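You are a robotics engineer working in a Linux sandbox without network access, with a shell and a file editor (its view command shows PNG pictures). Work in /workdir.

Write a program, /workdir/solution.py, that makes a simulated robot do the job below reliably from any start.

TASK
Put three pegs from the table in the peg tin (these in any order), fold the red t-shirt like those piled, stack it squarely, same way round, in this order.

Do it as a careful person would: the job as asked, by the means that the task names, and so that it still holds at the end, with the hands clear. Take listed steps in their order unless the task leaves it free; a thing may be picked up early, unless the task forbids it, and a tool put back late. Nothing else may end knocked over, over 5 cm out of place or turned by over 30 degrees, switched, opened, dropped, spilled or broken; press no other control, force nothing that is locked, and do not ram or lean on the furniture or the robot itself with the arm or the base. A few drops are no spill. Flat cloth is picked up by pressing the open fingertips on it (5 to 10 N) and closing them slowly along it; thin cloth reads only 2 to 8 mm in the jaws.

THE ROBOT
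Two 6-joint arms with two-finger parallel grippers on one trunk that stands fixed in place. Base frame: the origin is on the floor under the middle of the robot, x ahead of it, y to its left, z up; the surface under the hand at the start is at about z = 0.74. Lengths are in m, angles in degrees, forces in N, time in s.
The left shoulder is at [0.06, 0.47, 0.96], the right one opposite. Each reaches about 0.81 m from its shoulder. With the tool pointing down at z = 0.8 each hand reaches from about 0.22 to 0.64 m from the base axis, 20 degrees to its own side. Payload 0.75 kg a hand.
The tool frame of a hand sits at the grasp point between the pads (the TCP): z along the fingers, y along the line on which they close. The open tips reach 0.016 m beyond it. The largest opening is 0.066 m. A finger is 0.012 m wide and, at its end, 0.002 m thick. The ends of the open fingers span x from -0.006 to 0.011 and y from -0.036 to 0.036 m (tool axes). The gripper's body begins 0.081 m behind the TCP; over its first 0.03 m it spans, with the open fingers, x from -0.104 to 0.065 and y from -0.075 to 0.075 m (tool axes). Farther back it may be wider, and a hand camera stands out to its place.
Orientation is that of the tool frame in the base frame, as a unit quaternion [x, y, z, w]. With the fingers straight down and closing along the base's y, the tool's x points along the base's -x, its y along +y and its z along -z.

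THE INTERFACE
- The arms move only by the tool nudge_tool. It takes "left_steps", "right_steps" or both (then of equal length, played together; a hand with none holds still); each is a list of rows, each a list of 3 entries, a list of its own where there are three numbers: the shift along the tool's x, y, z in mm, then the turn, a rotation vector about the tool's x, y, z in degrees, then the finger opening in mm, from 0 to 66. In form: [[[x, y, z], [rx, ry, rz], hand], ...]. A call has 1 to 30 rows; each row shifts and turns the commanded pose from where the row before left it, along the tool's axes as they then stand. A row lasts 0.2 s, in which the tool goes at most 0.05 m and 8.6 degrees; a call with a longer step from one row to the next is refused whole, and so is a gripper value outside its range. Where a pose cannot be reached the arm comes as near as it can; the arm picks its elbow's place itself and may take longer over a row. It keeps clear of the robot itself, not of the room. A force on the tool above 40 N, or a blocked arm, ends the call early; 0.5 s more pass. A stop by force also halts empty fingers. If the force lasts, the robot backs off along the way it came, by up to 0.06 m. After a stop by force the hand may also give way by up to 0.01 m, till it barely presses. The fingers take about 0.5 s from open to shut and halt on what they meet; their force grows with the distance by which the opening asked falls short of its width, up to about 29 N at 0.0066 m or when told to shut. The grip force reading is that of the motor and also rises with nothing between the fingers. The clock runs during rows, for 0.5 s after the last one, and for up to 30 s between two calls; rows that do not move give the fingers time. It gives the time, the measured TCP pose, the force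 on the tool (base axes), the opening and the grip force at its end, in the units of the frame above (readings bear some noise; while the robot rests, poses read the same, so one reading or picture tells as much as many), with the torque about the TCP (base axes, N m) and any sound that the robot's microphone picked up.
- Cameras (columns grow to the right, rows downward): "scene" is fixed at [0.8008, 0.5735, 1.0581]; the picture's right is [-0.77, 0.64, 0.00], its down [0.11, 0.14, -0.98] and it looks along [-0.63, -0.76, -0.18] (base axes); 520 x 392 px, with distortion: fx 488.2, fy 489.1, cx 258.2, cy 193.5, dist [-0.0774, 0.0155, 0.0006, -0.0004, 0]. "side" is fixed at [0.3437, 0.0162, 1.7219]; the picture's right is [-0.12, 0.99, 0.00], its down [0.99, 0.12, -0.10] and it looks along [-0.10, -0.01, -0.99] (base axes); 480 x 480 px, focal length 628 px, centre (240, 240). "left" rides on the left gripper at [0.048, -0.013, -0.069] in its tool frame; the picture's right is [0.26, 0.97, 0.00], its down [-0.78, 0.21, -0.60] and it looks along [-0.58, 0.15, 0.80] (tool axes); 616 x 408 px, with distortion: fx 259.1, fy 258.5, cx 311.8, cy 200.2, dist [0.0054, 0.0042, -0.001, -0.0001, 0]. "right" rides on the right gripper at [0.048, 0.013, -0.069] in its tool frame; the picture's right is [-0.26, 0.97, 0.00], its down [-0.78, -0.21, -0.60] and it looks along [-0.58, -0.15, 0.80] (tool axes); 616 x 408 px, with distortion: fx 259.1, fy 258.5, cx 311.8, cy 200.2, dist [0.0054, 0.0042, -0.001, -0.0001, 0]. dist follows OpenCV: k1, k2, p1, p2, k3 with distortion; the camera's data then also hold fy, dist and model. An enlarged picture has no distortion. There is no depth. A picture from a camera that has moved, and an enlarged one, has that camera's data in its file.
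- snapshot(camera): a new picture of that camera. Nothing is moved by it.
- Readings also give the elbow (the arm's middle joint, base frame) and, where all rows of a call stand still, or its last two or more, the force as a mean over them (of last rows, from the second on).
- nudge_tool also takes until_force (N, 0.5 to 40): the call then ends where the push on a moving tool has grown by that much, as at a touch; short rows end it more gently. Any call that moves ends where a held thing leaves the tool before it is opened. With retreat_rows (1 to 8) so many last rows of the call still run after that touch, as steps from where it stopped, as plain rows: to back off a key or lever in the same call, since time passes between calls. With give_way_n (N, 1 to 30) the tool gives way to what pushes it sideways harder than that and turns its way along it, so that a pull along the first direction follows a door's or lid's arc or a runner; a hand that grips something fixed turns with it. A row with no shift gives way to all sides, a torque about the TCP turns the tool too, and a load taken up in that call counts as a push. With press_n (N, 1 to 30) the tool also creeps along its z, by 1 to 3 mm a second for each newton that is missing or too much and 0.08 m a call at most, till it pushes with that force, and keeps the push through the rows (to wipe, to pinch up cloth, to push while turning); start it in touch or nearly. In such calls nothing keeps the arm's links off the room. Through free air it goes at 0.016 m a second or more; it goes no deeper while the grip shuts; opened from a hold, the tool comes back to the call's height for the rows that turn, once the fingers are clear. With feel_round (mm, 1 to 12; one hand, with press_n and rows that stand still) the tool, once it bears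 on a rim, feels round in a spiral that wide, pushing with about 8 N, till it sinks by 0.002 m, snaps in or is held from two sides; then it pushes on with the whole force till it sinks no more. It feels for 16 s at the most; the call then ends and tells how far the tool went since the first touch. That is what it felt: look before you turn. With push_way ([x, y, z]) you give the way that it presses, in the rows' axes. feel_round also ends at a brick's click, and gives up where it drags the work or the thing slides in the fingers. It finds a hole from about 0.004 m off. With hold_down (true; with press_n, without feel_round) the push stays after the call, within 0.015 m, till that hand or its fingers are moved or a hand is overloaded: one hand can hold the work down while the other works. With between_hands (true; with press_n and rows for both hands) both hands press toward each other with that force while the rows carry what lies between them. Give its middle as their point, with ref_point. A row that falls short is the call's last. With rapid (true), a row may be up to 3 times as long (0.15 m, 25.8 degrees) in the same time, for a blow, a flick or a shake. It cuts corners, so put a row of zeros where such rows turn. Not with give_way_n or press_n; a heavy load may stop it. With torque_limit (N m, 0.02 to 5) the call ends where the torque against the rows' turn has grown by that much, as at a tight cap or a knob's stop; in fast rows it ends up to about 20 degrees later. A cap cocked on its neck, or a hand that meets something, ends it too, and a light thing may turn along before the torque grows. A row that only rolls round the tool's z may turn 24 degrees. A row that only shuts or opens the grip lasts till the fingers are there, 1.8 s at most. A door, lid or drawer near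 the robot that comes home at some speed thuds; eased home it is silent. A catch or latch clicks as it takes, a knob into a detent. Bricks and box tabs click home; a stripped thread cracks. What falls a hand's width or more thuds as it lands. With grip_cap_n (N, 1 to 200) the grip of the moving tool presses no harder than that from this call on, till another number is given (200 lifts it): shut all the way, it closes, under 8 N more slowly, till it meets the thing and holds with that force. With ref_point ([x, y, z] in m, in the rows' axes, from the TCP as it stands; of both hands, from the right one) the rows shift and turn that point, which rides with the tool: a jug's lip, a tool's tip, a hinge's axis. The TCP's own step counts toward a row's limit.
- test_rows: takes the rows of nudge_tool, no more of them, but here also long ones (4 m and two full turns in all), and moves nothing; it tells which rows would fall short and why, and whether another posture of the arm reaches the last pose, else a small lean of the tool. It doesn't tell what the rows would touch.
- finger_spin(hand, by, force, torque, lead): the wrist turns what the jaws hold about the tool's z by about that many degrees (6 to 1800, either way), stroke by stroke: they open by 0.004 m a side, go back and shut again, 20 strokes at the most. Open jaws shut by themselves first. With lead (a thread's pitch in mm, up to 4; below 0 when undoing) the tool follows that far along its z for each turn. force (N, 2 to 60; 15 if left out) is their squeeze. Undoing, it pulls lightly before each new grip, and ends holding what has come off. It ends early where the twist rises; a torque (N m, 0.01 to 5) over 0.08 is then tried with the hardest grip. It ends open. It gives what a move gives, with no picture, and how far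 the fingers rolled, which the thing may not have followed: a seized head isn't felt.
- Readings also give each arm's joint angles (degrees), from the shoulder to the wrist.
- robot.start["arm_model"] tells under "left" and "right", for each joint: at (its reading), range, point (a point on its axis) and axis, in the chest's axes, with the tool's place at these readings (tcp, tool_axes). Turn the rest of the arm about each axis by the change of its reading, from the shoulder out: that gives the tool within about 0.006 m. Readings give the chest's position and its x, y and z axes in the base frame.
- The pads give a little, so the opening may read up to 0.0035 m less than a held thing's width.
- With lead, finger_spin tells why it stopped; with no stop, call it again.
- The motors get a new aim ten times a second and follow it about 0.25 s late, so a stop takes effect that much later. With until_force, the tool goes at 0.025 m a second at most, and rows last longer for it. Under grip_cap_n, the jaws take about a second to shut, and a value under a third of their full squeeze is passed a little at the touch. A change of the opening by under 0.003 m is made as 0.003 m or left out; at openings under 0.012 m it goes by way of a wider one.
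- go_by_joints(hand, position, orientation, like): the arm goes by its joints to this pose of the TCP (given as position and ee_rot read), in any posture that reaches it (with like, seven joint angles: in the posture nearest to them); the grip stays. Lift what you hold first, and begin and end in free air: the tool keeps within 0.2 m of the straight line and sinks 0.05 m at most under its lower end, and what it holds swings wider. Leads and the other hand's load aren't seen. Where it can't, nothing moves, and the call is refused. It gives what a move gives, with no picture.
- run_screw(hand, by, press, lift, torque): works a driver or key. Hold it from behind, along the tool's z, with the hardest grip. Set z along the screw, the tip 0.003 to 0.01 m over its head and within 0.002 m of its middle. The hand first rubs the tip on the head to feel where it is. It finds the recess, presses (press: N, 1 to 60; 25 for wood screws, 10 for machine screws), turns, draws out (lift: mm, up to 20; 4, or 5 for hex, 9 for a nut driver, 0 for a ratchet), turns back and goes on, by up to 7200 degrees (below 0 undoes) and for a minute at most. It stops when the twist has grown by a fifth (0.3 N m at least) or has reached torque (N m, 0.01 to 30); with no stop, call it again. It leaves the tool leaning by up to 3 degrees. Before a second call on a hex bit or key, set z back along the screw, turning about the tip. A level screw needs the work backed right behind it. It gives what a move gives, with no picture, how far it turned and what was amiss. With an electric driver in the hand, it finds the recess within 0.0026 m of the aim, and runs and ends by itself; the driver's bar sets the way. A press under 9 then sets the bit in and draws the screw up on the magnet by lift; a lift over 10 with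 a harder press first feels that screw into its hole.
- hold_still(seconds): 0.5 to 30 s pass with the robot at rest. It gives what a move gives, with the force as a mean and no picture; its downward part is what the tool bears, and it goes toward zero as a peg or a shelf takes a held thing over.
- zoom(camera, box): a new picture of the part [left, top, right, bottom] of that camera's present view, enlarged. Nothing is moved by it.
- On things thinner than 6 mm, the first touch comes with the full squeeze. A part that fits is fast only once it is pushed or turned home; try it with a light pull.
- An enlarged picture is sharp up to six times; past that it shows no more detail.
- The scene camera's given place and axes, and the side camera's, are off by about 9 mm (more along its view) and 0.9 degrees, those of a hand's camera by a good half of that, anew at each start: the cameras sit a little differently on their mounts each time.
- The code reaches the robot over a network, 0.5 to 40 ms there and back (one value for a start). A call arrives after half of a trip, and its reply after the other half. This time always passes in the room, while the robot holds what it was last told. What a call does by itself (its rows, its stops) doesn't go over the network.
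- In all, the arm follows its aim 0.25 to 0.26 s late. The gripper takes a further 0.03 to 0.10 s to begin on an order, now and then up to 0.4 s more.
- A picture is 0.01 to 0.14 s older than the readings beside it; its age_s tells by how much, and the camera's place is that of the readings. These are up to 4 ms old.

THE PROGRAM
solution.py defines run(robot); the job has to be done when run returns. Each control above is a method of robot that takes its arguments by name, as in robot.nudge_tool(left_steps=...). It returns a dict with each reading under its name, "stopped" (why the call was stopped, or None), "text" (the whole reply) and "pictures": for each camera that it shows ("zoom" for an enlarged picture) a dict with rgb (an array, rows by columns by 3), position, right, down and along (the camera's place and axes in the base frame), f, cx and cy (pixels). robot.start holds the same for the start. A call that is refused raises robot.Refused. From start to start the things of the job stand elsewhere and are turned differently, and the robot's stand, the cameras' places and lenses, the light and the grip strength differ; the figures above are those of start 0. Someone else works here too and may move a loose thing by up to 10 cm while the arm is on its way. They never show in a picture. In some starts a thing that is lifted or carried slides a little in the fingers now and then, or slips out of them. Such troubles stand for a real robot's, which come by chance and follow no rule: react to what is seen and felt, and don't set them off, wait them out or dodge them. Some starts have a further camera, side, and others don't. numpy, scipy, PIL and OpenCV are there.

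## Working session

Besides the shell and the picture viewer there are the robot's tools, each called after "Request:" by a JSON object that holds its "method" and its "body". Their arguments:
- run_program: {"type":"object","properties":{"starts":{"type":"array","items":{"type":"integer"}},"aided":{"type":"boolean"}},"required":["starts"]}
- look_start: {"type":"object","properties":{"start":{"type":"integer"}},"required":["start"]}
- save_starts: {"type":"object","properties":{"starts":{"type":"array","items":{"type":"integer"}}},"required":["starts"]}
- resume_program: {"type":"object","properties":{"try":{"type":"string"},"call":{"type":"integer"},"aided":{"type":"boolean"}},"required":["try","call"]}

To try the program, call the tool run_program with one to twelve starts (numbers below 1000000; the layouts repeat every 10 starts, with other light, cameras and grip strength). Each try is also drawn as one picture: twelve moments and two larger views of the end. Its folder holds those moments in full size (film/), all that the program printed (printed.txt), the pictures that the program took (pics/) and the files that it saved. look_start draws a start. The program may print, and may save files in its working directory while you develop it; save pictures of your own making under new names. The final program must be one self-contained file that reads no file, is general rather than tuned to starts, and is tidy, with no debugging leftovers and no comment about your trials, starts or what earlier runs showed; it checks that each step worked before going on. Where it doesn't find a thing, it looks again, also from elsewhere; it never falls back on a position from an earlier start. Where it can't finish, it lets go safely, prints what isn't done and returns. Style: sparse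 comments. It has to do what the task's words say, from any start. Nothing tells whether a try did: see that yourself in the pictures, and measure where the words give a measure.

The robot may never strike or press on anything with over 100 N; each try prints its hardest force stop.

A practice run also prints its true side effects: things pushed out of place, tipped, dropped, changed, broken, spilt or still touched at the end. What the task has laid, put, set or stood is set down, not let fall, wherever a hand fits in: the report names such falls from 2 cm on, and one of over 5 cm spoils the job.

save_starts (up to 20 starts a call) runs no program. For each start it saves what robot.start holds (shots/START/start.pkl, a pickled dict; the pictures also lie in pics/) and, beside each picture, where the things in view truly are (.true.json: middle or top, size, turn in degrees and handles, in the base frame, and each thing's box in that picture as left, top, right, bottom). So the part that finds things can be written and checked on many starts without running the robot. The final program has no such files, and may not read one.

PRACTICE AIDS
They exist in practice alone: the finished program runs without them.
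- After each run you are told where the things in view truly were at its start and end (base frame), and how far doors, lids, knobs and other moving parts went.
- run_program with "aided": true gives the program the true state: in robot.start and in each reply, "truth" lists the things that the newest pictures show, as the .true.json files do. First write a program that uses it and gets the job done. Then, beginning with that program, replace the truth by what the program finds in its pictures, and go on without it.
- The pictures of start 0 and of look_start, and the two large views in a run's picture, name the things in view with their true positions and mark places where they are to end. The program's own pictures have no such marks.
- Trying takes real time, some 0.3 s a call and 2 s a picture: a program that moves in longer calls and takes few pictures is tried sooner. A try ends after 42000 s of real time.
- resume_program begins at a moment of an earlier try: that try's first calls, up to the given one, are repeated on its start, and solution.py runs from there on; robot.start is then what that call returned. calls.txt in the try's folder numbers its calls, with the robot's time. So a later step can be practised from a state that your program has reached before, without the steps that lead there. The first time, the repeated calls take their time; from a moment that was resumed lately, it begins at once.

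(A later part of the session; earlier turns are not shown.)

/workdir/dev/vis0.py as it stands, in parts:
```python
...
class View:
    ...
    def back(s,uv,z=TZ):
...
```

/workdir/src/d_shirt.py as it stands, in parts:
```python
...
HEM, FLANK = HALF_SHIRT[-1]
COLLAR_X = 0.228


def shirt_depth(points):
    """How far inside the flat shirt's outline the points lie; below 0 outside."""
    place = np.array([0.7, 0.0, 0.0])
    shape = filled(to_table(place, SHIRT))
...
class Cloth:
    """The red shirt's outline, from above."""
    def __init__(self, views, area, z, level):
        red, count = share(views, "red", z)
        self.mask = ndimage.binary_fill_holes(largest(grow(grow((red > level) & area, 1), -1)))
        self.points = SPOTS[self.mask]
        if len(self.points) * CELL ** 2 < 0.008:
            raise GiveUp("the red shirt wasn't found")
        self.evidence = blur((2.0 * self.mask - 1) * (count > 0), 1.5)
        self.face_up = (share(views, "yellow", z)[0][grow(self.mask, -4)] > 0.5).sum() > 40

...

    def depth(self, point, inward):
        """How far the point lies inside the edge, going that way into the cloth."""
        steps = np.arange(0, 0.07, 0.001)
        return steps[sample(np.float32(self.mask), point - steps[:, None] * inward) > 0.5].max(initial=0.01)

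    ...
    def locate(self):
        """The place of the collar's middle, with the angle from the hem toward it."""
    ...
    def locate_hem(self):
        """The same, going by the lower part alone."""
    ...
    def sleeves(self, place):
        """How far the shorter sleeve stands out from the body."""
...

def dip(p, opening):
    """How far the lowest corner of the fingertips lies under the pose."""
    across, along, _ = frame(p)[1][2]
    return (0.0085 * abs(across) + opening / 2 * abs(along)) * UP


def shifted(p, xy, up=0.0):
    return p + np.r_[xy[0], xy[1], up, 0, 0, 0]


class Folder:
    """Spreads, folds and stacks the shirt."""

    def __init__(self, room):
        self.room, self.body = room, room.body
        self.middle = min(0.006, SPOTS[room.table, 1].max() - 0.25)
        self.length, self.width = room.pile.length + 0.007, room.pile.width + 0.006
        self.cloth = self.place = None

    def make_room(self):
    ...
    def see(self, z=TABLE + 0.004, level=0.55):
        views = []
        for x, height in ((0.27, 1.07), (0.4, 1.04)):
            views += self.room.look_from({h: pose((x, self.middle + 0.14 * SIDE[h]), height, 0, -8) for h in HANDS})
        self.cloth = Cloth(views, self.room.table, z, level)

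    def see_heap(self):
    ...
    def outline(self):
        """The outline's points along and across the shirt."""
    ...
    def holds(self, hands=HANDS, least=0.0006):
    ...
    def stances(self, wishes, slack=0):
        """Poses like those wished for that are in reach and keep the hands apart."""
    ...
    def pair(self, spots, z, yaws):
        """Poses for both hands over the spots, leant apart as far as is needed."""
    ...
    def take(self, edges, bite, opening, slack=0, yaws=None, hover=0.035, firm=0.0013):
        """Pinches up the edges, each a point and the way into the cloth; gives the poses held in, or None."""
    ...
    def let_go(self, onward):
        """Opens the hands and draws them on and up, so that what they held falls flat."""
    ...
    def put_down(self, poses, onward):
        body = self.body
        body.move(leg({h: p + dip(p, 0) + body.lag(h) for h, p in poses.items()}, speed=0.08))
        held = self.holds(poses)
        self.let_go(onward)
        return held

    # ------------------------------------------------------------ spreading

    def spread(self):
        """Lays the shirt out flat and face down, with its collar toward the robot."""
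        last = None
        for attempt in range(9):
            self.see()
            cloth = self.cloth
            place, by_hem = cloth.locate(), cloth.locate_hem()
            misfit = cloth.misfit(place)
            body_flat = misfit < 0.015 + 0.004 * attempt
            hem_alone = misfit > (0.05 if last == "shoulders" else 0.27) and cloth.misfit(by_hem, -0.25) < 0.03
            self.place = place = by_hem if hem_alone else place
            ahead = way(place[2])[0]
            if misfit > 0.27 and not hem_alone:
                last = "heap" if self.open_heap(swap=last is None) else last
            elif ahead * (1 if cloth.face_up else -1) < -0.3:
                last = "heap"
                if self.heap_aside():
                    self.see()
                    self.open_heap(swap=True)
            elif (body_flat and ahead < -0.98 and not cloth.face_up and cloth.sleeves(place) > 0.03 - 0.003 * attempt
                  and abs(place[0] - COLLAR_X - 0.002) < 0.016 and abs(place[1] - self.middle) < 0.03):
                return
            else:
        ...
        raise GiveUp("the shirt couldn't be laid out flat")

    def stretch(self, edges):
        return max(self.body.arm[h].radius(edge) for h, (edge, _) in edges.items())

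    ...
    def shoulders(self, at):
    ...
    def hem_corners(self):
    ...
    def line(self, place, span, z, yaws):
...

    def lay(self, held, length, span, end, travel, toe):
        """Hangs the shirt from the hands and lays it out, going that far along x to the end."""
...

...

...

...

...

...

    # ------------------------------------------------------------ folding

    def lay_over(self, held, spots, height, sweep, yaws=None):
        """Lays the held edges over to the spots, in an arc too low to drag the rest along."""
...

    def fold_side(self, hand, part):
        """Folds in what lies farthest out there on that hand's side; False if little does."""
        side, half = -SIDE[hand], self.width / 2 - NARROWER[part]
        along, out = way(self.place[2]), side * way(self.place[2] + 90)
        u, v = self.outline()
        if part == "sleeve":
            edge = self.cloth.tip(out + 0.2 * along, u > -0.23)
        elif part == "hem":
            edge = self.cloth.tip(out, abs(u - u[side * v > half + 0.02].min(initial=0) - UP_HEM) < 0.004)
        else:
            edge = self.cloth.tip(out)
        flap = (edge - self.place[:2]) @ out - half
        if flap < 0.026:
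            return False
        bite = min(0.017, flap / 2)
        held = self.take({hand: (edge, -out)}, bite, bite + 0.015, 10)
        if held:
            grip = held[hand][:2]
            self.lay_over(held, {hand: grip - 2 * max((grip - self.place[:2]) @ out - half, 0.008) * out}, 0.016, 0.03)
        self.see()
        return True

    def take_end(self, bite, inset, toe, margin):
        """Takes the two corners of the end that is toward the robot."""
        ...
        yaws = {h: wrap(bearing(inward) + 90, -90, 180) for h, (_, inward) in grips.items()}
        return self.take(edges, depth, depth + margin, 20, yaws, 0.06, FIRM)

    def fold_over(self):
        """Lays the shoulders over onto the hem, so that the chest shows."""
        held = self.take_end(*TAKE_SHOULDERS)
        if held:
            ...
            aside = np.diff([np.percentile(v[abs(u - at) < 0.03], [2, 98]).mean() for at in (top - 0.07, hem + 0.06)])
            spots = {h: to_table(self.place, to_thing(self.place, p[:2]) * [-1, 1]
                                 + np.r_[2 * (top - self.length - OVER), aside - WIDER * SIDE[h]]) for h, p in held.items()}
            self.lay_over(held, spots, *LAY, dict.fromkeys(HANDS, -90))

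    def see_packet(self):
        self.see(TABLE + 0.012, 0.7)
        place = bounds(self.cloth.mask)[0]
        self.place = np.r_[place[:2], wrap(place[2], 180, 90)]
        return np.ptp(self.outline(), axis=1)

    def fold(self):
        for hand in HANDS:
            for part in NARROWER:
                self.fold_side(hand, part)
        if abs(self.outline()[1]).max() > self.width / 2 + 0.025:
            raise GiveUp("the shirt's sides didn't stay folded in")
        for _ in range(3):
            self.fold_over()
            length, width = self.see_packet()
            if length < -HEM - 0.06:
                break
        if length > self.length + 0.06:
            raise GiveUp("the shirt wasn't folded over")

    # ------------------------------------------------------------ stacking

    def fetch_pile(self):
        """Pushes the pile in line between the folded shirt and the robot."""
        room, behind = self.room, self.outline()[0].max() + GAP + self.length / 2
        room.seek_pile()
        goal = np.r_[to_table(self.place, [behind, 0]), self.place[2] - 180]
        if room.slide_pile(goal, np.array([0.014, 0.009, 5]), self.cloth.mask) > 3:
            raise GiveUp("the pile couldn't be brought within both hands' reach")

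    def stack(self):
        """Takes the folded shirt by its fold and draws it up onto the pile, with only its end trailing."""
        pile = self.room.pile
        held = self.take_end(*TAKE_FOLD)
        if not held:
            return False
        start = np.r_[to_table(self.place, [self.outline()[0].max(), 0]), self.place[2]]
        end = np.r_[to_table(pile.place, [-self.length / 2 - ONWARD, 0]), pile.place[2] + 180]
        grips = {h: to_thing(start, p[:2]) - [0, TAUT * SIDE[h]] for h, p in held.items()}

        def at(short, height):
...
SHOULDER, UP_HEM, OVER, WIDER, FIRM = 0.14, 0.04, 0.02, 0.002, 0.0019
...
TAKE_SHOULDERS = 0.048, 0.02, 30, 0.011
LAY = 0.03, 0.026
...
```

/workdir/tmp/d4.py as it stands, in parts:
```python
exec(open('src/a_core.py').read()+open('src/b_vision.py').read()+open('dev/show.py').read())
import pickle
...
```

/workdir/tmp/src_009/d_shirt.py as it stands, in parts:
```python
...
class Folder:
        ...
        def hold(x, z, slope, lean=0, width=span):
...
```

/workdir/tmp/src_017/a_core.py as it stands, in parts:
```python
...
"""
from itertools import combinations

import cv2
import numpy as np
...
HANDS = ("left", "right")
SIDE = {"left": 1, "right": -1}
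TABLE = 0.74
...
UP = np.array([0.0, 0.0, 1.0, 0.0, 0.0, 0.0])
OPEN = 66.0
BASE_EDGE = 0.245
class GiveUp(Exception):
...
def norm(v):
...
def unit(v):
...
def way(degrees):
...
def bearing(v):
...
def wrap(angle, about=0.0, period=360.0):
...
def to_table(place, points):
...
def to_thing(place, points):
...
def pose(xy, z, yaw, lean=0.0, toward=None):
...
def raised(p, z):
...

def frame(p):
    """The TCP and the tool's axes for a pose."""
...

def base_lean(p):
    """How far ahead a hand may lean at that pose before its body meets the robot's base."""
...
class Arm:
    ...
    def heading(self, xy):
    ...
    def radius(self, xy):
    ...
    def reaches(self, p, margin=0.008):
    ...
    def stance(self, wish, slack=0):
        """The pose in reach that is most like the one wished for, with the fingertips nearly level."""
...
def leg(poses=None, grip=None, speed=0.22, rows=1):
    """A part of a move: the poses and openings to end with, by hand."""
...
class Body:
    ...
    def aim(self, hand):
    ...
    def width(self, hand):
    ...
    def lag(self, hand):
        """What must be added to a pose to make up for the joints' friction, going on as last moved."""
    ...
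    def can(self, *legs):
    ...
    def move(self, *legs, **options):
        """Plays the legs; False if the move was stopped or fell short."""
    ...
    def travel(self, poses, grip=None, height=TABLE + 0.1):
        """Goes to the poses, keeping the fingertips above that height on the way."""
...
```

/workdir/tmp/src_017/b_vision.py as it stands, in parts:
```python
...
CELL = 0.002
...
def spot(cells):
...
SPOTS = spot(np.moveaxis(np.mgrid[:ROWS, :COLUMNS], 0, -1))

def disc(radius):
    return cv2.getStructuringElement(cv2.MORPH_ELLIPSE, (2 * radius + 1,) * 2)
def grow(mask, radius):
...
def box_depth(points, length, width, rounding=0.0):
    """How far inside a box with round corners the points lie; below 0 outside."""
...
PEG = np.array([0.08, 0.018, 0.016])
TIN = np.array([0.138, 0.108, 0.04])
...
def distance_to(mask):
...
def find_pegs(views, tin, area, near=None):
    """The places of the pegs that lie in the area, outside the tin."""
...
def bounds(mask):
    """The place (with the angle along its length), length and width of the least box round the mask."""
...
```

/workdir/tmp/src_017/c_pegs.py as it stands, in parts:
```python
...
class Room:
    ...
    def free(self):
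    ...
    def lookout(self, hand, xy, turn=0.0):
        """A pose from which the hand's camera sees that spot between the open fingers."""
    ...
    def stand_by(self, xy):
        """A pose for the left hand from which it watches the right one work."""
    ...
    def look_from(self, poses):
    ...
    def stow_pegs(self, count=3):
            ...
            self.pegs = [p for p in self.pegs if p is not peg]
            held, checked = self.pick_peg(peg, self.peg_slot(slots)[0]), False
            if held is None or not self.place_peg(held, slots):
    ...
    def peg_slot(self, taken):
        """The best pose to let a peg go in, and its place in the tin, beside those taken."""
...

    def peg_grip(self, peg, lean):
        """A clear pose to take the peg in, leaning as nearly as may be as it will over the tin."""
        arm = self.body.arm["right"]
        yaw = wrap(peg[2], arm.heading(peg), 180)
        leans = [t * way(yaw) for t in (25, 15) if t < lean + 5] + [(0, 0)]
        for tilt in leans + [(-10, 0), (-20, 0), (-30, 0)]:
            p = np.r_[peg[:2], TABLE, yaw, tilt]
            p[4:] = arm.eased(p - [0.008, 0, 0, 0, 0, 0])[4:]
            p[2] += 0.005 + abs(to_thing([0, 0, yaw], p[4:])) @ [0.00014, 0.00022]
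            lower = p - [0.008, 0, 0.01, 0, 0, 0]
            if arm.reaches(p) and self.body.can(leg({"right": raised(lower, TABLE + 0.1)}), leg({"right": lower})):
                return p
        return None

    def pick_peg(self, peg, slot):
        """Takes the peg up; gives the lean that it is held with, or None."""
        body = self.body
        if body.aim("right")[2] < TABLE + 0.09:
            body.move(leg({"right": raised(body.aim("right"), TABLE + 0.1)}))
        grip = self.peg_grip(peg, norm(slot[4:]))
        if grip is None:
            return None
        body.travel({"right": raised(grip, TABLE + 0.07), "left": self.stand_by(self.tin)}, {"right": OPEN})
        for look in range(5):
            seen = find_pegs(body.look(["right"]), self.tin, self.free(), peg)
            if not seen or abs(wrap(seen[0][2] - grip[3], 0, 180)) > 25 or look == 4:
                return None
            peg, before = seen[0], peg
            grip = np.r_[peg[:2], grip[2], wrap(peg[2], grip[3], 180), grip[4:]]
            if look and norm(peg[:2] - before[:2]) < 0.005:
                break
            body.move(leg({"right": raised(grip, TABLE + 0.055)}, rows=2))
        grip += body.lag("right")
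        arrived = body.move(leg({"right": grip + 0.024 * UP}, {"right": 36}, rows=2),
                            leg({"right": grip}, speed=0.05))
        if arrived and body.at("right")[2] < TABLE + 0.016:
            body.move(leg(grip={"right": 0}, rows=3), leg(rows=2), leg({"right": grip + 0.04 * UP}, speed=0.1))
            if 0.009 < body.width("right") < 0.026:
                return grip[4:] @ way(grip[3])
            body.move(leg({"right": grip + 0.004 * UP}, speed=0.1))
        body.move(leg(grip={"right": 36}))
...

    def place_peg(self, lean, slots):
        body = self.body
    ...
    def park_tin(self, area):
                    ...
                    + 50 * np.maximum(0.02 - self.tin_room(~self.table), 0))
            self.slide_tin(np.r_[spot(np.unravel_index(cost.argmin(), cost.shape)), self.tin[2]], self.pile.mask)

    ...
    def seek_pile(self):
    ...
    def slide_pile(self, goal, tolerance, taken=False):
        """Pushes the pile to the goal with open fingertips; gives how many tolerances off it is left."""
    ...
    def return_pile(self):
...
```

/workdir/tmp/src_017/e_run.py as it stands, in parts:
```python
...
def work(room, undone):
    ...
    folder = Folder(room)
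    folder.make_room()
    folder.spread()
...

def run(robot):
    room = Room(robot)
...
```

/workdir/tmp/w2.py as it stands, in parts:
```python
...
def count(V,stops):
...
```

```bash
cd /workdir && python - <<'E'
import re
def edit(path, *pairs):
    s=open(path).read()
    for a,b in pairs:
        assert s.count(a)==1,(path,a[:60],s.count(a))
        s=s.replace(a,b)
    open(path,'w').write(s)
def between(path,a,b):
    s=open(path).read(); i=s.index(a); j=s.index(b,i) if b else len(s); return s[i:j]

edit('src/a_core.py',
('''def frame(p):''','''def shifted(p, xy, up=0.0):
    return p + np.r_[xy[0], xy[1], up, 0, 0, 0]


def frame(p):'''),
('''def base_lean(p):''','''def backed(p, height):
    """The pose drawn back along its fingers, by that height."""
    along = frame(p)[1][:, 2]
    return shifted(p, height * along[:2] / along[2], height)


def dip(p, opening):
    """How far the lowest corner of the fingertips lies under the pose."""
    across, along, _ = frame(p)[1][2]
    return (0.0085 * abs(across) + opening / 2 * abs(along)) * UP


def base_lean(p):'''))

P='src/c_pegs.py'
edit(P,
(between(P,'    def peg_grip(self','    def place_peg('),'''    def peg_grip(self, peg, lean):
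        """A clear pose to take the peg in, leaning as nearly as may be as it will over the tin."""
        arm = self.body.arm["right"]
        wish = pose(peg, TABLE + 0.006, wrap(peg[2], arm.heading(peg), 180), min(lean, 25))
        for margin, out in ((0.008, 0), (0.02, 0), (0.035, 0.004), (0.035, 0.01), (0.035, 0.016)):
            p = shifted(arm.stance(shifted(wish, (-margin, 0))), (margin + out, 0))
            p[2] = TABLE + 0.005 - 0.0002 * abs(p[4:] @ way(p[3] + 90))
            lower = shifted(p + dip(p, 0.036), (-0.007, 0), -0.008)
            if arm.reaches(p) and self.body.can(leg({"right": backed(lower, 0.1)}), leg({"right": lower})):
                return p
        return None

    def aim_at_peg(self, peg, grip):
        """Looks from close above till the peg lies still; gives the pose to take it in, or None."""
        body = self.body
        body.travel({"right": backed(grip, 0.075), "left": self.stand_by(self.tin)}, {"right": OPEN})
        for look in range(4):
            seen = find_pegs(body.look(["right"]), self.tin, self.free(), peg)
            if not seen or abs(wrap(seen[0][2] - grip[3], 0, 180)) > 25:
                break
            moved, peg = (seen[0] - peg)[:2], seen[0]
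            grip = shifted(np.r_[grip[:3], wrap(peg[2], grip[3], 180), grip[4:]], moved)
            if look and norm(moved) < 0.005:
                return grip
            body.move(leg({"right": backed(grip, 0.06)}, rows=2))
        return None

    def pick_peg(self, peg, lean):
        """Takes the peg up, to be put in the tin with that lean; gives the lean that it is held with, or None."""
        body = self.body
        if body.aim("right")[2] < TABLE + 0.09:
            body.move(leg({"right": raised(body.aim("right"), TABLE + 0.1)}))
        grip = self.peg_grip(peg, lean)
        if grip is not None:
            grip = self.aim_at_peg(peg, grip)
        if grip is None:
            return None
        held, grip = grip[4:] @ way(grip[3]), grip + body.lag("right")
        opened, shut = grip + dip(grip, 0.036), grip + dip(grip, 0.022)
        arrived = body.move(leg({"right": backed(opened, 0.024)}, {"right": 36}, rows=2),
                            leg({"right": opened}, speed=0.05))
        if arrived and body.at("right")[2] < TABLE + 0.017:
            body.move(leg({"right": shut}, {"right": 22}, rows=2), leg(grip={"right": 0}, rows=2), leg(rows=2),
                      leg({"right": shut + 0.04 * UP}, speed=0.1))
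            if 0.009 < body.width("right") < 0.026 and (held > lean - 30 or peg[0] > 0.29):
                return held
            if body.width("right") > 0.001:
                clear = np.r_[self.clear_spot(peg), shut[2:]]
                body.move(leg({"right": clear + 0.03 * UP}, speed=0.12), leg({"right": clear + 0.002 * UP}, speed=0.08))
        body.move(leg(grip={"right": 30}), leg({"right": backed(body.aim("right"), 0.04)}, speed=0.1))
        return None

    def clear_spot(self, peg):
        """Where a peg that is held awkwardly is set down to be taken anew: near by, off the robot's base."""
        taken = ~self.free() | (SPOTS[..., 0] < BASE_EDGE + 0.005) | (SPOTS[..., 1] > max(peg[1], -0.1) + 0.06)
        for place, size in [(self.tin, TIN)] + [(other, PEG) for other in self.pegs]:
            taken |= box_depth(to_thing(place, SPOTS), *size[:2]) > 0
        return cheapest(norm(SPOTS - peg[:2]) + 5 * np.maximum(0.06 - distance_to(taken), 0))

'''),
('''self.pick_peg(peg, self.peg_slot(slots)[0]), False''','''self.pick_peg(peg, norm(self.peg_slot(slots)[0][4:])), False'''),
('''np.r_[spot(np.unravel_index(cost.argmin(), cost.shape)), self.tin[2]]''','''np.r_[cheapest(cost), self.tin[2]]'''))

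edit('src/b_vision.py',
('''def disc(radius):''','''def cheapest(cost):
    return spot(np.unravel_index(cost.argmin(), cost.shape))


def disc(radius):'''))

D='src/d_shirt.py'
edit(D,
(between(D,'def dip(p, opening)','class Folder'),''),
('''COLLAR_X = 0.228
''','''COLLAR_X = 0.228
HEM_SPAN = 0.284

# The fold edge's way onto the pile: how far short of its place it is, and how high over the pile.
ONTO_PILE = [(0.225, 0.09), (0.139, 0.125), (0.068, 0.12), (0.031, 0.078), (0.008, 0.035)]
'''),
('''[grow(self.mask, -4)] > 0.5).sum() > 40''','''[grow(self.mask, -4)] > 0.35).sum() > 50'''),
('''    def depth(self, point, inward):''','''    def corner(self, direction, among):
        """The tip that way, and the way from it into the cloth."""
        tip = self.tip(direction, among)
        return tip, unit(self.points[norm(self.points - tip) < 0.05].mean(0) - tip - 0.005 * direction)

    def depth(self, point, inward):'''),
('''        for x, height in ((0.27, 1.07), (0.4, 1.04)):
            views += self.room.look_from({h: pose((x, self.middle + 0.14 * SIDE[h]), height, 0, -8) for h in HANDS})
''','''        for x, y, height, toe in ((0.27, 0.14, 1.07, 0), (0.4, 0.14, 1.04, 0), (0.36, 0.16, 1.02, 45)):
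            views += self.room.look_from({h: pose((x, self.middle + y * SIDE[h]), height, -toe * SIDE[h], -8)
                                          for h in HANDS})
'''),
(between(D,'    def spread(self):','    def stretch(self'),'''    def spread(self, untouched):
        """Lays the shirt out flat and face down, with its collar toward the robot."""
        last, passes = None, 0
        for attempt in range(16):
            self.see()
            cloth = self.cloth
            place, by_hem = cloth.locate(), cloth.locate_hem()
            misfit = cloth.misfit(place)
            body_flat = misfit < 0.019 + 0.004 * passes
            hem_alone = cloth.misfit(by_hem, -0.25) < 0.03 and (
                misfit > 0.05 if last == "shoulders" else misfit > 0.27 and way(by_hem[2])[0] > -0.7)
            self.place = place = by_hem if hem_alone else place
            ahead = way(place[2])[0]
            if misfit > 0.27 and not hem_alone:
                if untouched and attempt < 3:
                    untouched = not self.open_heap()
                else:
                    self.shake_out(attempt)
                last = None
            elif ahead * (1 if cloth.face_up else -1) < -0.3:
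                self.turn_over()
                last = None
            elif (body_flat and ahead < -0.98 and not cloth.face_up and cloth.sleeves(place) > 0.027 - 0.003 * passes
                  and abs(place[0] - COLLAR_X - 0.002) < 0.016 and abs(place[1] - self.middle) < 0.03):
                return
            else:
                ends = {"shoulders": self.shoulders(0.16 if last == "shoulders" else 0.14), "hem": self.hem_corners()}
                dull = "shoulders" if hem_alone or last == "shoulders" and not body_flat else "hem"
                last = min(ends, key=lambda end: max(self.stretch(ends[end]), 0.7) + 0.02 * (end == dull))
                (self.spread_by_hem if last == "hem" else self.spread_by_shoulders)(ends[last])
                passes += 1
        raise GiveUp("the shirt couldn't be laid out flat")

'''),
(between(D,'    def lay(self, held','    # ------------------------------------------------------------ folding'),'''    def hang(self, held, spot, height, span, toe):
        """Lifts the held edges till the shirt hangs over the spot; False if a hand loses hold."""
        yaws = {h: -SIDE[h] * toe for h in HANDS}

        def at(x, up):
            return leg(self.line(np.r_[x, spot[1], 0], span, TABLE + up, yaws))

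        here = np.mean([p[0] for p in held.values()])
        lifted = here + np.clip(spot[0] - here, -0.22, 0.22)
        legs = [leg({h: p + 0.06 * UP for h, p in held.items()}, speed=0.15), at((here + lifted) / 2, 0.2)]
        turn = wrap(bearing((held["left"] - held["right"])[:2]) - 90)
        if held["left"][2] > TABLE + 0.1:
            legs = []
        elif abs(turn) > 35:
            legs[1:] = [leg(self.line(np.r_[0.4, spot[1], turn / 2], min(span, 0.24), TABLE + 0.24,
                                      {h: (held[h][3] + yaws[h]) / 2 for h in HANDS})), at((0.4 + lifted) / 2, 0.3)]
        self.body.move(*legs, at(lifted, height + 0.03), at(spot[0], height + 0.03),
                       leg(at(spot[0], height)[0], rows=3))
        return self.holds()

    def lower(self, length, span, end, travel, toe):
        """Lays the hanging shirt out, going that far along x to the end."""
        def at(x, height):
            return self.line(np.r_[x, end[1], 0], span, TABLE + height, {h: -SIDE[h] * toe for h in HANDS})

        def on_slope(height):
            left = height - 0.025 + max(abs(travel) - length + 0.025, 0) * min(1, (height - 0.025) / 0.15)
            return leg(at(end[0] - np.sign(travel) * min(left, abs(travel)), height))

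        heights = (length - 0.03, 0.175, 0.1, 0.05, 0.025)
        if not self.body.move(*map(on_slope, heights)):
            self.body.move(*[on_slope(z) for z in heights if z < max(self.body.aim("left")[2] - TABLE, 0.03)])
        self.put_down(at(end[0], 0.008), {h: (0.022 * np.sign(travel), 0.008 * SIDE[h]) for h in HANDS})

    def lay(self, held, length, span, end, travel, toe):
        if self.hang(held, (end[0] - travel, end[1]), length + 0.03, span, toe):
            self.lower(length, span, end, travel, toe)
        else:
            self.after_slip(held)

    def after_slip(self, held):
        if self.body.aim("left")[2] < TABLE + 0.15 or not any(self.holds([h]) for h in HANDS):
            self.put_down({h: p + 0.01 * UP if self.holds([h]) else self.body.aim(h) for h, p in held.items()},
                          dict.fromkeys(HANDS, (0, 0)))
        else:
            self.trail(0.26)

    def trail(self, span):
        """Lays out what hangs from the raised hands, so that its lowest corners come to lie nearest the robot."""
        self.hang({h: self.body.aim(h) for h in HANDS}, (0.235, self.middle), 0.5, span, 25)
        self.lower(0.47, span, (0.68, self.middle), 0.445, 25)

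    def lay_away(self, held):
        if held:
            self.lay(held, 0.39, HEM_SPAN, (COLLAR_X + 0.41, self.middle), 0.41, 35)

    def spread_by_hem(self, edges):
        self.lay_away(self.take(edges, 0.02, 0.034, 20))

    def spread_by_shoulders(self, edges):
        held = self.take(edges, 0.018, 0.032, 40)
        if held:
            span = norm((held["left"] - held["right"])[:2]) + 0.003
            self.lay(held, 0.35, span, (COLLAR_X + 0.052 + 0.55 * (span / 2 - 0.13), self.middle), -0.4, 70)

    def open_heap(self):
        """Hangs the heap from its two near corners, each in the hand of the other side."""
        self.see_heap()
        corners, middle = self.cloth.corners(), self.cloth.points.mean(0)
        near = sorted(corners[np.argsort(corners[:, 0])[:2]], key=lambda p: -p[1])
        yaw = bearing(near[1] - near[0]) + 90
        held = self.take({h: (p, unit(middle - p)) for h, p in zip(HANDS, near)}, 0.025, 0.045, 40,
                         dict.fromkeys(HANDS, yaw), 0.06)
        if held:
            self.lay_away(self.swap_hands(held, yaw))
        return bool(held)

    def turn_over(self):
        """Gathers the shirt up on the left by its hem, to hang it the other way round."""
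        held = self.take(dict(zip(HANDS[::-1], self.hem_corners().values())), 0.02, 0.034, 20)
        if held and self.hang(held, (0.38, self.middle + 0.03), 0.42, 0.25, 0):
            def at(y, turn, height):
                return self.line(np.r_[0.385, y, turn], 0.23, TABLE + height, dict.fromkeys(HANDS, 0.85 * turn))

            self.body.move(leg(at(0.07, 45, 0.42)), leg(at(0.11, 90, 0.42)), leg(at(0.11, 90, 0.14)))
            self.lay_away(self.swap_hands(at(0.1, 90, 0.02), 77))
        elif held:
            self.after_slip(held)

    def swap_hands(self, held, yaw):
        """Lays the held corners one behind the other, where each hand reaches both, and takes each in the other."""
        spots = {"left": np.array([0.275, -0.01]), "right": np.array([0.505, -0.01])}
        ends = self.stances({h: pose(spots[h], TABLE + 0.008, min(held[h][3] + 80 - yaw, 85)) for h in HANDS}, 30)

        def on_the_way(t):
            poses = {h: held[h] + t * (ends[h] - held[h]) for h in HANDS}
            across = (poses["left"] - poses["right"])[:2]
            wider = max(0.21 + 0.03 * t - norm(across), 0) / 2 * unit(across)
            return leg({h: shifted(p, SIDE[h] * wider, 0.08) for h, p in poses.items()})

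        self.body.move(leg({h: p + 0.03 * UP for h, p in held.items()}, speed=0.15), *map(on_the_way, (0, 0.33, 0.67)),
                       leg({h: p + 0.07 * UP for h, p in ends.items()}),
                       leg({h: p + 0.012 * UP for h, p in ends.items()}, speed=0.12))
        self.put_down(ends, dict.fromkeys(HANDS, (0, 0)))
        for _ in range(2):
            self.see()
            edges = {h: (self.cloth.tip(way(out), norm(self.cloth.points - spots[was]) < 0.08), -way(out))
                     for h, was, out in (("left", "right", -55), ("right", "left", -125))}
            held = self.take(edges, 0.022, 0.036, 40, {"left": -115, "right": -35})
            if held:
                break
        return held

    def shake_out(self, attempt):
        """Hangs the shirt from the corners nearest the robot, which last hung lowest, and lays it out again."""
        body = self.body
        if len(self.cloth.points) * CELL ** 2 < 0.045:
            self.see_heap()
        for out in range(35 + 8 * (attempt % 3), 100, 12):
            edges = {h: self.cloth.corner(way(180 - SIDE[h] * out), arm.radius(self.cloth.points) < 0.68)
                     for h, arm in body.arm.items()}
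            if norm(edges["left"][0] - edges["right"][0]) > 0.14:
                break
        held = self.take(edges, 0.02, 0.038, 30, {h: SIDE[h] * (90 - out) for h in HANDS}, 0.05)
        if not held:
            return
        across = (held["left"] - held["right"])[:2]
        span = min(norm(across), HEM_SPAN)

        def at(part, span):
            place = np.r_[0.36, self.middle, part * wrap(bearing(across) - 90)]
            return leg(self.line(place, span, TABLE + 0.26 - 0.12 * part, {h: part * held[h][3] for h in HANDS}), rows=2)

        body.move(leg({h: p + 0.06 * UP for h, p in held.items()}, speed=0.15), at(0.6, span), at(0, span))
        while self.holds() and span < HEM_SPAN:
            span = min(span + 0.03, HEM_SPAN)
            arrived, reached = body.move(at(0, span)), norm((body.at("left") - body.at("right"))[:2])
            if not arrived or reached < span - 0.02:
                span = reached + 0.004
                break
        if attempt % 5 == 4:
            body.move(leg({"left": body.aim("left") + 0.04 * UP}, {"left": 30}, speed=0.08))
        self.trail(span)

'''),
(between(D,'    def fold_side(self','    def take_end('),'''    def fold_side(self, hand, part):
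        """Folds in what lies farthest out there on that hand's side, unless that is little."""
        side, half = -SIDE[hand], self.width / 2 - (0.01 if part == "sleeve" else 0.014)
        along, out = way(self.place[2]), side * way(self.place[2] + 90)
        u, v = self.outline()
        if part == "sleeve":
            edge = self.cloth.tip(out + 0.2 * along, u > -0.23)
        elif part == "hem":
            edge = self.cloth.tip(out, abs(u - u[side * v > half + 0.02].min(initial=0) - 0.04) < 0.004)
        else:
            edge = self.cloth.tip(out)
        flap = (edge - self.place[:2]) @ out - half
        if flap < 0.026:
            return
        bite = min(0.017, flap / 2)
        held = self.take({hand: (edge, -out)}, bite, bite + 0.015, 10)
        if held:
            grip = held[hand][:2]
            self.lay_over(held, {hand: grip - 2 * max((grip - self.place[:2]) @ out - half, 0.008) * out}, 0.016, 0.03)
        self.see()

'''),
('''20, yaws, 0.06, FIRM)''','''20, yaws, 0.06, 0.0019)'''),
('''self.take_end(*TAKE_SHOULDERS)''','''self.take_end(0.046, 0.017, 32, 0.012)'''),
('''            spots = {h: to_table(self.place, to_thing(self.place, p[:2]) * [-1, 1]
                                 + np.r_[2 * (top - self.length - OVER), aside - WIDER * SIDE[h]]) for h, p in held.items()}
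            self.lay_over(held, spots, *LAY, dict.fromkeys(HANDS, -90))
''','''            crease = top - self.length - 0.013
            spots = {h: to_table(self.place, to_thing(self.place, p[:2]) * [-1, 1]
                                 + np.r_[2 * crease, aside - 0.004 * SIDE[h]]) for h, p in held.items()}
            self.lay_over(held, spots, 0.03, 0.026, dict.fromkeys(HANDS, -90))
'''),
(between(D,'    def see_packet(self',None),'''    def see_packet(self):
        """Looks at the folded shirt; gives by how much it is longer and wider than those on the pile."""
        self.see(TABLE + 0.012, 0.7)
        place = bounds(self.cloth.mask)[0]
        self.place = np.r_[place[:2], wrap(place[2], 180, 90)]
        return self.excess()

    def excess(self):
        return np.ptp(self.outline(), axis=1) - [self.length, self.width]

    def neat(self, slack):
        (longer, wider), area = self.excess(), np.ptp(self.outline(), axis=1).prod()
        return (self.cloth.face_up and abs(longer) < 0.028 + slack and abs(wider + 0.004) < 0.026 + slack
                and len(self.cloth.points) * CELL ** 2 > (0.78 - 4 * slack) * area)

    def fold(self, slack):
        """Folds the sides in and the top over; False if that didn't come out neatly."""
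        for hand in HANDS:
            for part in ("sleeve", "hem", "rest", "rest"):
                self.fold_side(hand, part)
        if abs(self.outline()[1]).max() > self.width / 2 + 0.025 + slack:
            return False
        for _ in range(3):
            self.fold_over()
            self.see_packet()
            if self.excess()[0] < 0.13:
                break
        return self.neat(slack)

    # ------------------------------------------------------------ stacking

    def fetch_pile(self):
        """Pushes the pile in line between the folded shirt and the robot."""
        room, behind = self.room, self.outline()[0].max() + 0.033 + self.length / 2
        room.seek_pile()
        goal = np.r_[to_table(self.place, [behind, 0]), self.place[2] - 180]
        if room.slide_pile(goal, np.array([0.014, 0.009, 5]), self.cloth.mask) > 3:
            raise GiveUp("the pile couldn't be brought within both hands' reach")

    def stack(self, slack):
        """Stacks the folded shirt; False if it has come undone on the table."""
        self.fetch_pile()
        for _ in range(3):
            held = self.take_end(0.026, 0.018, 0, 0.016)
            if held and self.draw_onto_pile(held):
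                return True
            self.see_packet()
            if not self.neat(slack):
                break
        return False

    def draw_onto_pile(self, held):
        """Draws the shirt up onto the pile by its fold, with only its end trailing; False if it was laid back."""
        body, pile = self.body, self.room.pile
        start = np.r_[to_table(self.place, [self.outline()[0].max(), 0]), self.place[2]]
        end = np.r_[to_table(pile.place, [-self.length / 2 - 0.005, 0]), pile.place[2] + 180]
        grips = {h: to_thing(start, p[:2]) - [0, 0.002 * SIDE[h]] for h, p in held.items()}

        def at(short, height):
            place = end + short / norm((end - start)[:2]) * (start - end)
            return self.pair({h: to_table(place, grip) for h, grip in grips.items()}, pile.z + height,
                             {h: p[3] + place[2] - start[2] for h, p in held.items()})

        body.move(leg({h: p + 0.03 * UP for h, p in held.items()}, speed=0.1),
                  *[leg(at(*stop), speed=0.16) for stop in ONTO_PILE[:2]])
        if not self.holds():
            body.move(leg({h: p + (0.03 if self.holds([h]) else 0.12) * UP for h, p in held.items()}, speed=0.16))
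            self.put_down({h: p + (0.01 if self.holds([h]) else 0.1) * UP for h, p in held.items()},
                          dict.fromkeys(HANDS, 0.014 * way(start[2])))
            return False
        for stop in ONTO_PILE[2:]:
            body.move(leg(at(*stop), speed=0.16))
        self.put_down(at(0, 0.018), dict.fromkeys(HANDS, 0.014 * way(end[2])))
        pile.colour = "stacked"
        return True

    def stacked_squarely(self):
        room, pile, views = self.room, self.room.pile, []
        for p in (room.lookout("right", pile.place, -35), room.lookout("right", pile.place, 35),
                  pose(pile.place[:2] + 0.02, TABLE + 0.33, 0, -18)):
            views += room.look_from({"right": p, "left": room.stand_by(pile.place)})[1:]
        self.cloth = Cloth(views, room.table, pile.z + 0.012, 0.6)
        points = to_thing(pile.place, self.cloth.points)
        over = np.r_[points.max(0), -points.min(0)] - np.tile([self.length, self.width], 2) / 2
        return self.cloth.face_up and over.min() > -0.025 and over.max() < 0.018


'''),
('''        """Looks at the folded shirt; gives by how much it is longer and wider than those on the pile."""
''',''),
('''        return self.excess()

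    def excess(self):
''','''
    def excess(self):
        """By how much the shirt is longer and wider than those on the pile."""
'''),
('''        held = self.holds(poses)
        self.let_go(onward)
        return held
''','''        self.let_go(onward)
'''))
edit('src/a_core.py',('from itertools import combinations\n\n',''))
E_='src/e_run.py'
edit(E_,(between(E_,'    folder.make_room()','def run('),'''    for attempt in range(3):
        folder.make_room()
        folder.spread(untouched=attempt == 0)
        if folder.fold(slack=0.006 * attempt) and folder.stack(slack=0.006 * attempt + 0.004):
            break
        if not room.return_pile():
            raise GiveUp("the pile couldn't be put back to fold the shirt anew")
    else:
        raise GiveUp("the shirt didn't fold neatly")
    undone.pop(0)
    if not folder.stacked_squarely():
        raise GiveUp("the shirt doesn't lie squarely on the pile")
    undone.pop(0)


'''))
E
python - <<'E'
import numpy as np
def path(height, radius):
    short = 0.209 - np.sqrt(radius ** 2 - height ** 2)
    return [(0.225, height - 0.03), (0.5 * (0.209 + short), height + 0.005), (short, height),
            (0.45 * short, 0.55 * height + 0.012), (0.008, 0.035)]
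print(np.round(path(.12,.185),3))
E
cat /workdir/dev/fake.py; cat /workdir/tmp/v5.py
```

```text
[[0.225 0.09 ]
 [0.139 0.125]
 [0.068 0.12 ]
 [0.031 0.078]
 [0.008 0.035]]
# dry run of solution.py against a kinematic stub with drawn pictures (catches typos and reach problems)
import json,os,importlib.util,time
exec(open('/workdir/dev/load.py').read())
import traceback
def m_who(): return '<'.join([f.name for f in traceback.extract_stack()[::-1] if f.name not in('m_who','nudge_tool','call','move','travel','_w','run','<module>')][:3])
def tips(p,R): return p+R@TIP
class Fake:
    class Refused(Exception): pass
    def __init__(s,k,slip=()):
        s.start=pickle.load(open(f'/workdir/shots/{k}/start.pkl','rb')); s.slip=slip; s.takes=0
        T={(t['name'],tuple(t['centre'])):t for f in sorted(glob.glob(f'/workdir/shots/{k%10}/pics/*.true.json')) for t in json.load(open(f))['things'] if 'centre' in t}
        get=lambda n:[np.r_[t['centre'][:2],t.get('yaw',0)] for t in T.values() if t['name']==n]
        s.pegs=get('peg'); s.tin=get('peg tin')[0]; s.pile=get('folded yellow t-shirt')[0]+[0,0,90]
        t=[t for t in T.values() if t['name']=='red t-shirt'][0]; oc=np.array(t['own_corners'])[:,:2]; c=np.array(t['centre'][:2])
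        s.cloth=SPOTS[filled(cv2.convexHull(np.float32([oc[1],oc[0]+.35*(oc[0]-c),c+.09*unit(2*c-oc[0]-oc[1]),oc[2]]))[:,0])]; s.cz=TABLE+.004
        s.o=dict(s.start); s.arm={h:Arm(h,s.start) for h in HANDS}; s.held={}; s.g={h:66 for h in HANDS}
        s.P={h:(np.array(s.o[h+'_position']),Rotation.from_quat(s.o[h+'_ee_rot']).as_matrix()) for h in HANDS}
        s.mount={}
        for h in HANDS:
            p=s.start['pictures'][h]; t,R=s.P[h]; s.mount[h]=(R.T@(p['position']-t),R.T@np.array([p['right'],p['down'],p['along']]).T)
        rng=np.random.default_rng(k); s.wood=np.exp(blur(rng.normal(size=(ROWS,COLUMNS)),2)*.6)[...,None]*[170,158,137.]
        s.wood[(SPOTS[...,0]<.18)|(SPOTS[...,1]>.34)]=(60,60,60)
        s.pics=dict(s.start['pictures']); s.start['pictures']=dict(s.pics,**{h:s.snapshot(h)['pictures'][h] for h in HANDS})
    def snapshot(s,camera):
        if camera not in HANDS: return {'pictures':{camera:s.pics[camera]},'text':'','stopped':None}
        t,R=s.P[camera]; p=dict(s.pics[camera]); C=t+R@s.mount[camera][0]; A=R@s.mount[camera][1]
        K=np.array([[p['f'],0,p['cx']],[0,p['fy'],p['cy']],[0,0,1]]); im=np.full((408,616,3),60,np.float32)
        def put(col,mask,z):
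            H=np.array([[0,-CELL,CORNER[0]],[-CELL,0,CORNER[1]],[0,0,z]]); H[:,2]-=C
            mask=mask&(SPOTS@A[:2,2]>C@A[:,2]-z*A[2,2]+.02)
            m=cv2.warpPerspective(np.float32(mask),K@A.T@H,(616,408))[...,None]
            if np.ndim(col)==3: col=cv2.warpPerspective(np.float32(col),K@A.T@H,(616,408))
            im[:]=im*(1-m)+m*col
        box=lambda p,l,w,r=0: box_depth(to_thing(p,SPOTS),l,w,r)
        put(s.wood,np.ones((ROWS,COLUMNS),bool),TABLE); d=box(s.tin,.138,.108,.012)
        put((170,175,175),d>0,TABLE+.004)
        for z in(.008,.016): put((40,90,200),np.any([box(q,.08,.017)>0 for q in s.pegs],0),TABLE+z)
        for z in(.01,.02,.03): put((170,175,175),(d>0)&(d<.008),TABLE+z)
        put((230,235,235),(d>0)&(d<.004),TABLE+.04)
        m=box(s.pile,.229,.189)>0; put((40,90,200),m,TABLE+.012)
        put((200,180,80),m,TABLE+.034); put((160,144,64),m&(abs(norm(SPOTS-to_table(s.pile,[.12,0]))-.05)<.002),TABLE+.04)
        m=np.zeros((ROWS,COLUMNS),bool); i=np.clip(np.rint(cell(s.cloth)).astype(int),0,[ROWS-1,COLUMNS-1]); m[i[:,0],i[:,1]]=1
        put((190,80,80),grow(grow(m,2),-2),s.cz)
        real=s.pics[camera]['rgb']; f=largest(grow(real.mean(2)<70,-4)&(np.arange(616)<300))|largest(grow(real.mean(2)<70,-4)&(np.arange(616)>320)); f[:110]=0; im[f]=30
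        p.update(rgb=np.uint8(im.clip(0,255)),position=C.tolist(),right=A[:,0].tolist(),down=A[:,1].tolist(),along=A[:,2].tolist(),dist=[0.]*5)
        return {'pictures':{camera:p},'text':'','stopped':None}
    def bad(s,h,p,R):
        a=s.arm[h]; return not a.reaches(a.true_pose(p,R),-.002) or (lambda q:q[4]>base_lean(q)+4)(a.true_pose(p,R))
    def test_rows(s,**k):
        for h in HANDS:
            p,R=s.P[h]
            for d,r,g in k.get(h+'_steps',[]):
                p=p+R@d/1000; R=R@spin(np.radians(r))
                if s.bad(h,p,R): return {'text':'would fall short'}
        return {'text':'every row is in reach'}
    def hold_still(s,seconds): return s.o
    def nudge_tool(s,**k):
        hs=[h for h in HANDS if h+'_steps' in k]; n=len(k[hs[0]+'_steps']); assert 0<n<=30; worst=(1,); text=''; m=3 if k.get('rapid') else 1
        for i in range(n):
            for h in hs:
                d,r,g=k[h+'_steps'][i]; p,R=s.P[h]
                assert norm(d)<=50*m and norm(r)<=8.6*m and 0<=g<=66,(d,r,g)
                p=p+R@d/1000; R=R@spin(np.radians(r))
                if s.bad(h,p,R): text='out of reach'; print('  REACH',m_who(),h,s.arm[h].true_pose(p,R).round(3).tolist()); continue
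                s.P[h]=p,R; t=tips(p,R); yaw=s.arm[h].true_pose(p,R)[3]; H=s.held.get(h)
                if t[2]<TABLE+.03 and g>60 and box_depth(to_thing(s.pile,t[:2]),.229,.189)>-.0095:
                    if getattr(s,'push',None) is None: s.push=(h,to_thing([*t[:2],yaw],s.pile[:2]+(box_depth(to_thing(s.pile,t[:2]),.229,.189)+.009)*way(wrap(s.pile[2],bearing(s.pile[:2]-t[:2]),90))),s.pile[2]-yaw,to_thing(s.pile,s.cloth))
                    s.pile=np.r_[to_table([*t[:2],yaw],s.push[1]),yaw+s.push[2]]
                    if s.cz>TABLE+.04: s.cloth=to_table(s.pile,s.push[3])
                    s.last=t
                elif getattr(s,'push',None) and s.push[0]==h and t[2]>TABLE+.03: s.push=None
                if g==0 and s.g[h]>0:
                    for j,q in enumerate(s.pegs):
                        if norm(q[:2]-t[:2])<.015 and t[2]<TABLE+.02: s.held[h]=dict(kind='peg',j=j,yaw=yaw-q[2],w=.0147)
                    if h not in s.held and abs(box_depth(to_thing(s.tin,t[:2]),.138,.108))<.012 and t[2]<TABLE+.04: s.held[h]=dict(kind='tin',off=s.tin[:2]-t[:2],w=.002)
                    if h not in s.held and norm(s.cloth-t[:2]).min()<.015 and t[2]<s.cz+.02:
                        s.takes+=1
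                        if s.takes not in s.slip: s.held[h]=dict(kind='cloth',at=t[:2],top=0,w=.003,yaw=yaw,two=len(hs)==2)
                elif H and g>0:
                    del s.held[h]
                    if H['kind']=='peg': s.pegs[H['j']]=np.r_[t[:2],yaw-H['yaw']]
                    if H['kind']=='tin':
                        for q in s.pegs: q[:2]+=(t[:2]+H['off']-s.tin[:2])*(norm(q[:2]-s.tin[:2])<.06)
                        s.tin[:2]=t[:2]+H['off']
                    if H['kind']=='cloth':
                        mv=t[:2]-H['at']; o=tips(*s.P[HANDS[h=='left']]); mid=(t+o)/2; two=H['two']
                        if two and box_depth(to_thing(s.pile,mid[:2]),.25,.2)>0:
                            s.cloth=to_table(s.pile,lattice(.225,.185,.002)); s.cz=TABLE+.055
                        elif H['top']>1.11:
                            if h=='left':
                                far=mid[0]>.45; sh=abs(t[1]-o[1])<.2815 or abs(t[1]-o[1])>.287
                                s.cloth=SPOTS[filled(to_table([mid[0]-.388,mid[1],182] if far else [mid[0]-.048,mid[1],178] if sh else [mid[0]+.388,mid[1],-2],SHIRT))]
                        elif two and abs(t[0]-o[0])>.15:
                            s.cloth=SPOTS[filled(np.array([[.265,-.02],[.51,-.02],[.45,.22],[.32,.22]]))]
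                        elif norm(mv)>.02:
                            e=(s.cloth-(t[:2]+H['at'])/2)@unit(mv); f=(e<0)&(norm(s.cloth-H['at'])<.2+.2*two)&(h=='left' or not two); s.cloth[f]-=2*e[f,None]*unit(mv)
                elif H and H['kind']=='cloth': H['top']=max(H['top'],t[2])
                s.g[h]=g
            if text: break
            gap=hand_gap(*[s.arm[h].true_pose(*s.P[h]) for h in HANDS])
            if gap<min(.03,worst[0]): worst=(round(gap,3),i,n,*[s.arm[h].true_pose(*s.P[h]).round(2).tolist() for h in HANDS])
        if worst[0]<1: print('  GAP',m_who(),*worst)
        o=dict(s.o,text=text,stopped=None,t=round(s.o['t']+.5+.2*n,1),pictures={})
        for h in HANDS:
            p,R=s.P[h]; o[h+'_position']=(p+[0,0,max(TABLE-tips(p,R)[2],0)]).tolist(); o[h+'_ee_rot']=Rotation.from_matrix(R).as_quat().tolist()
            o[h+'_gripper_width']=max(s.g[h]/1000,s.held.get(h,{}).get('w',0))
        s.o=o; return o
for k in sys.argv[1].split(','):
    os.system(f'rm -rf /workdir/runs/fake{k}; mkdir /workdir/runs/fake{k}'); os.chdir(f'/workdir/runs/fake{k}')
    sp=importlib.util.spec_from_file_location('s','/workdir/solution.py'); m=importlib.util.module_from_spec(sp); sp.loader.exec_module(m)
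    r=Fake(int(k),[int(x) for x in sys.argv[2:]]); t0=time.time(); m.run(r)
    q=to_thing(r.pile,r.cloth); print(k,'sim',r.o['t'],'real',round(time.time()-t0),'cloth',q.min(0).round(3),q.max(0).round(3),'pegs in',sum(box_depth(to_thing(r.tin,p[:2]),.13,.1)>0 for p in r.pegs))
exec(open('/workdir/dev/load.py').read())
import re
ims=[]
for s in sys.argv[2].split(','):
    L=load(f'{sys.argv[1]}_start{s}')
    tag=[t for t in dict.fromkeys(e['tag'] for e in L if e.get('tag')) if 'work' in t and '>' not in t][-1]
    V=tagged(L,tag); T={}
    for e in L:
        if e['n']<=V[-1].e['n']+2:
            for t in e.get('truth') or []: T[t['name']]=t
    r,y=T['red t-shirt'],T['folded yellow t-shirt']; P=np.r_[y['centre'][:2],y['yaw']+90]
    line=[l for l in open(f'/workdir/runs/{sys.argv[1]}_start{s}/log.txt') if l.startswith('SEE '+tag)][0]
    est=np.array(eval(line.split('pile')[1]))
    R=[v for v in V if v.hand=='right']
    c=Cloth(R,np.ones((ROWS,COLUMNS),bool),.794,.6)
    p=to_thing(est,c.points); q=to_thing(P,np.r_[np.array(r['corners'])[:,:2],[r['neck'][:2]]])
    b=bounds(c.mask)
    print(s,'pile err',(1e3*to_thing(P,est[:2])).round(),round(est[2]-P[2],1),'seen',(1e3*np.r_[p.max(0),-p.min(0)]-[114.5,94.5]*2).round(),'true corners',(1e3*np.r_[q.max(0),-q.min(0)]-[114.5,94.5]*2).round(),'box',np.round(b[1:],3),'turn',round(wrap(b[0][2]-est[2],0,90),1),'fill',round(c.mask.sum()*CELL**2/b[1]/b[2],3))
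    o=np.uint8(plan_rgb(R,.794)); o[c.mask&~grow(c.mask,-1)]=(255,255,255); drawbox(o,P,(.229,.189))
    for k in to_table(P,q): cv2.circle(o,tuple(np.rint(cell(k)[::-1]).astype(int).tolist()),1,(0,0,255),-1)
    ims.append(label(cv2.resize(cut(o,P[0]+.15,P[0]-.15,P[1]+.15,P[1]-.15),(350,350),interpolation=cv2.INTER_CUBIC),s))
save('a.png',grid(ims,5))
```

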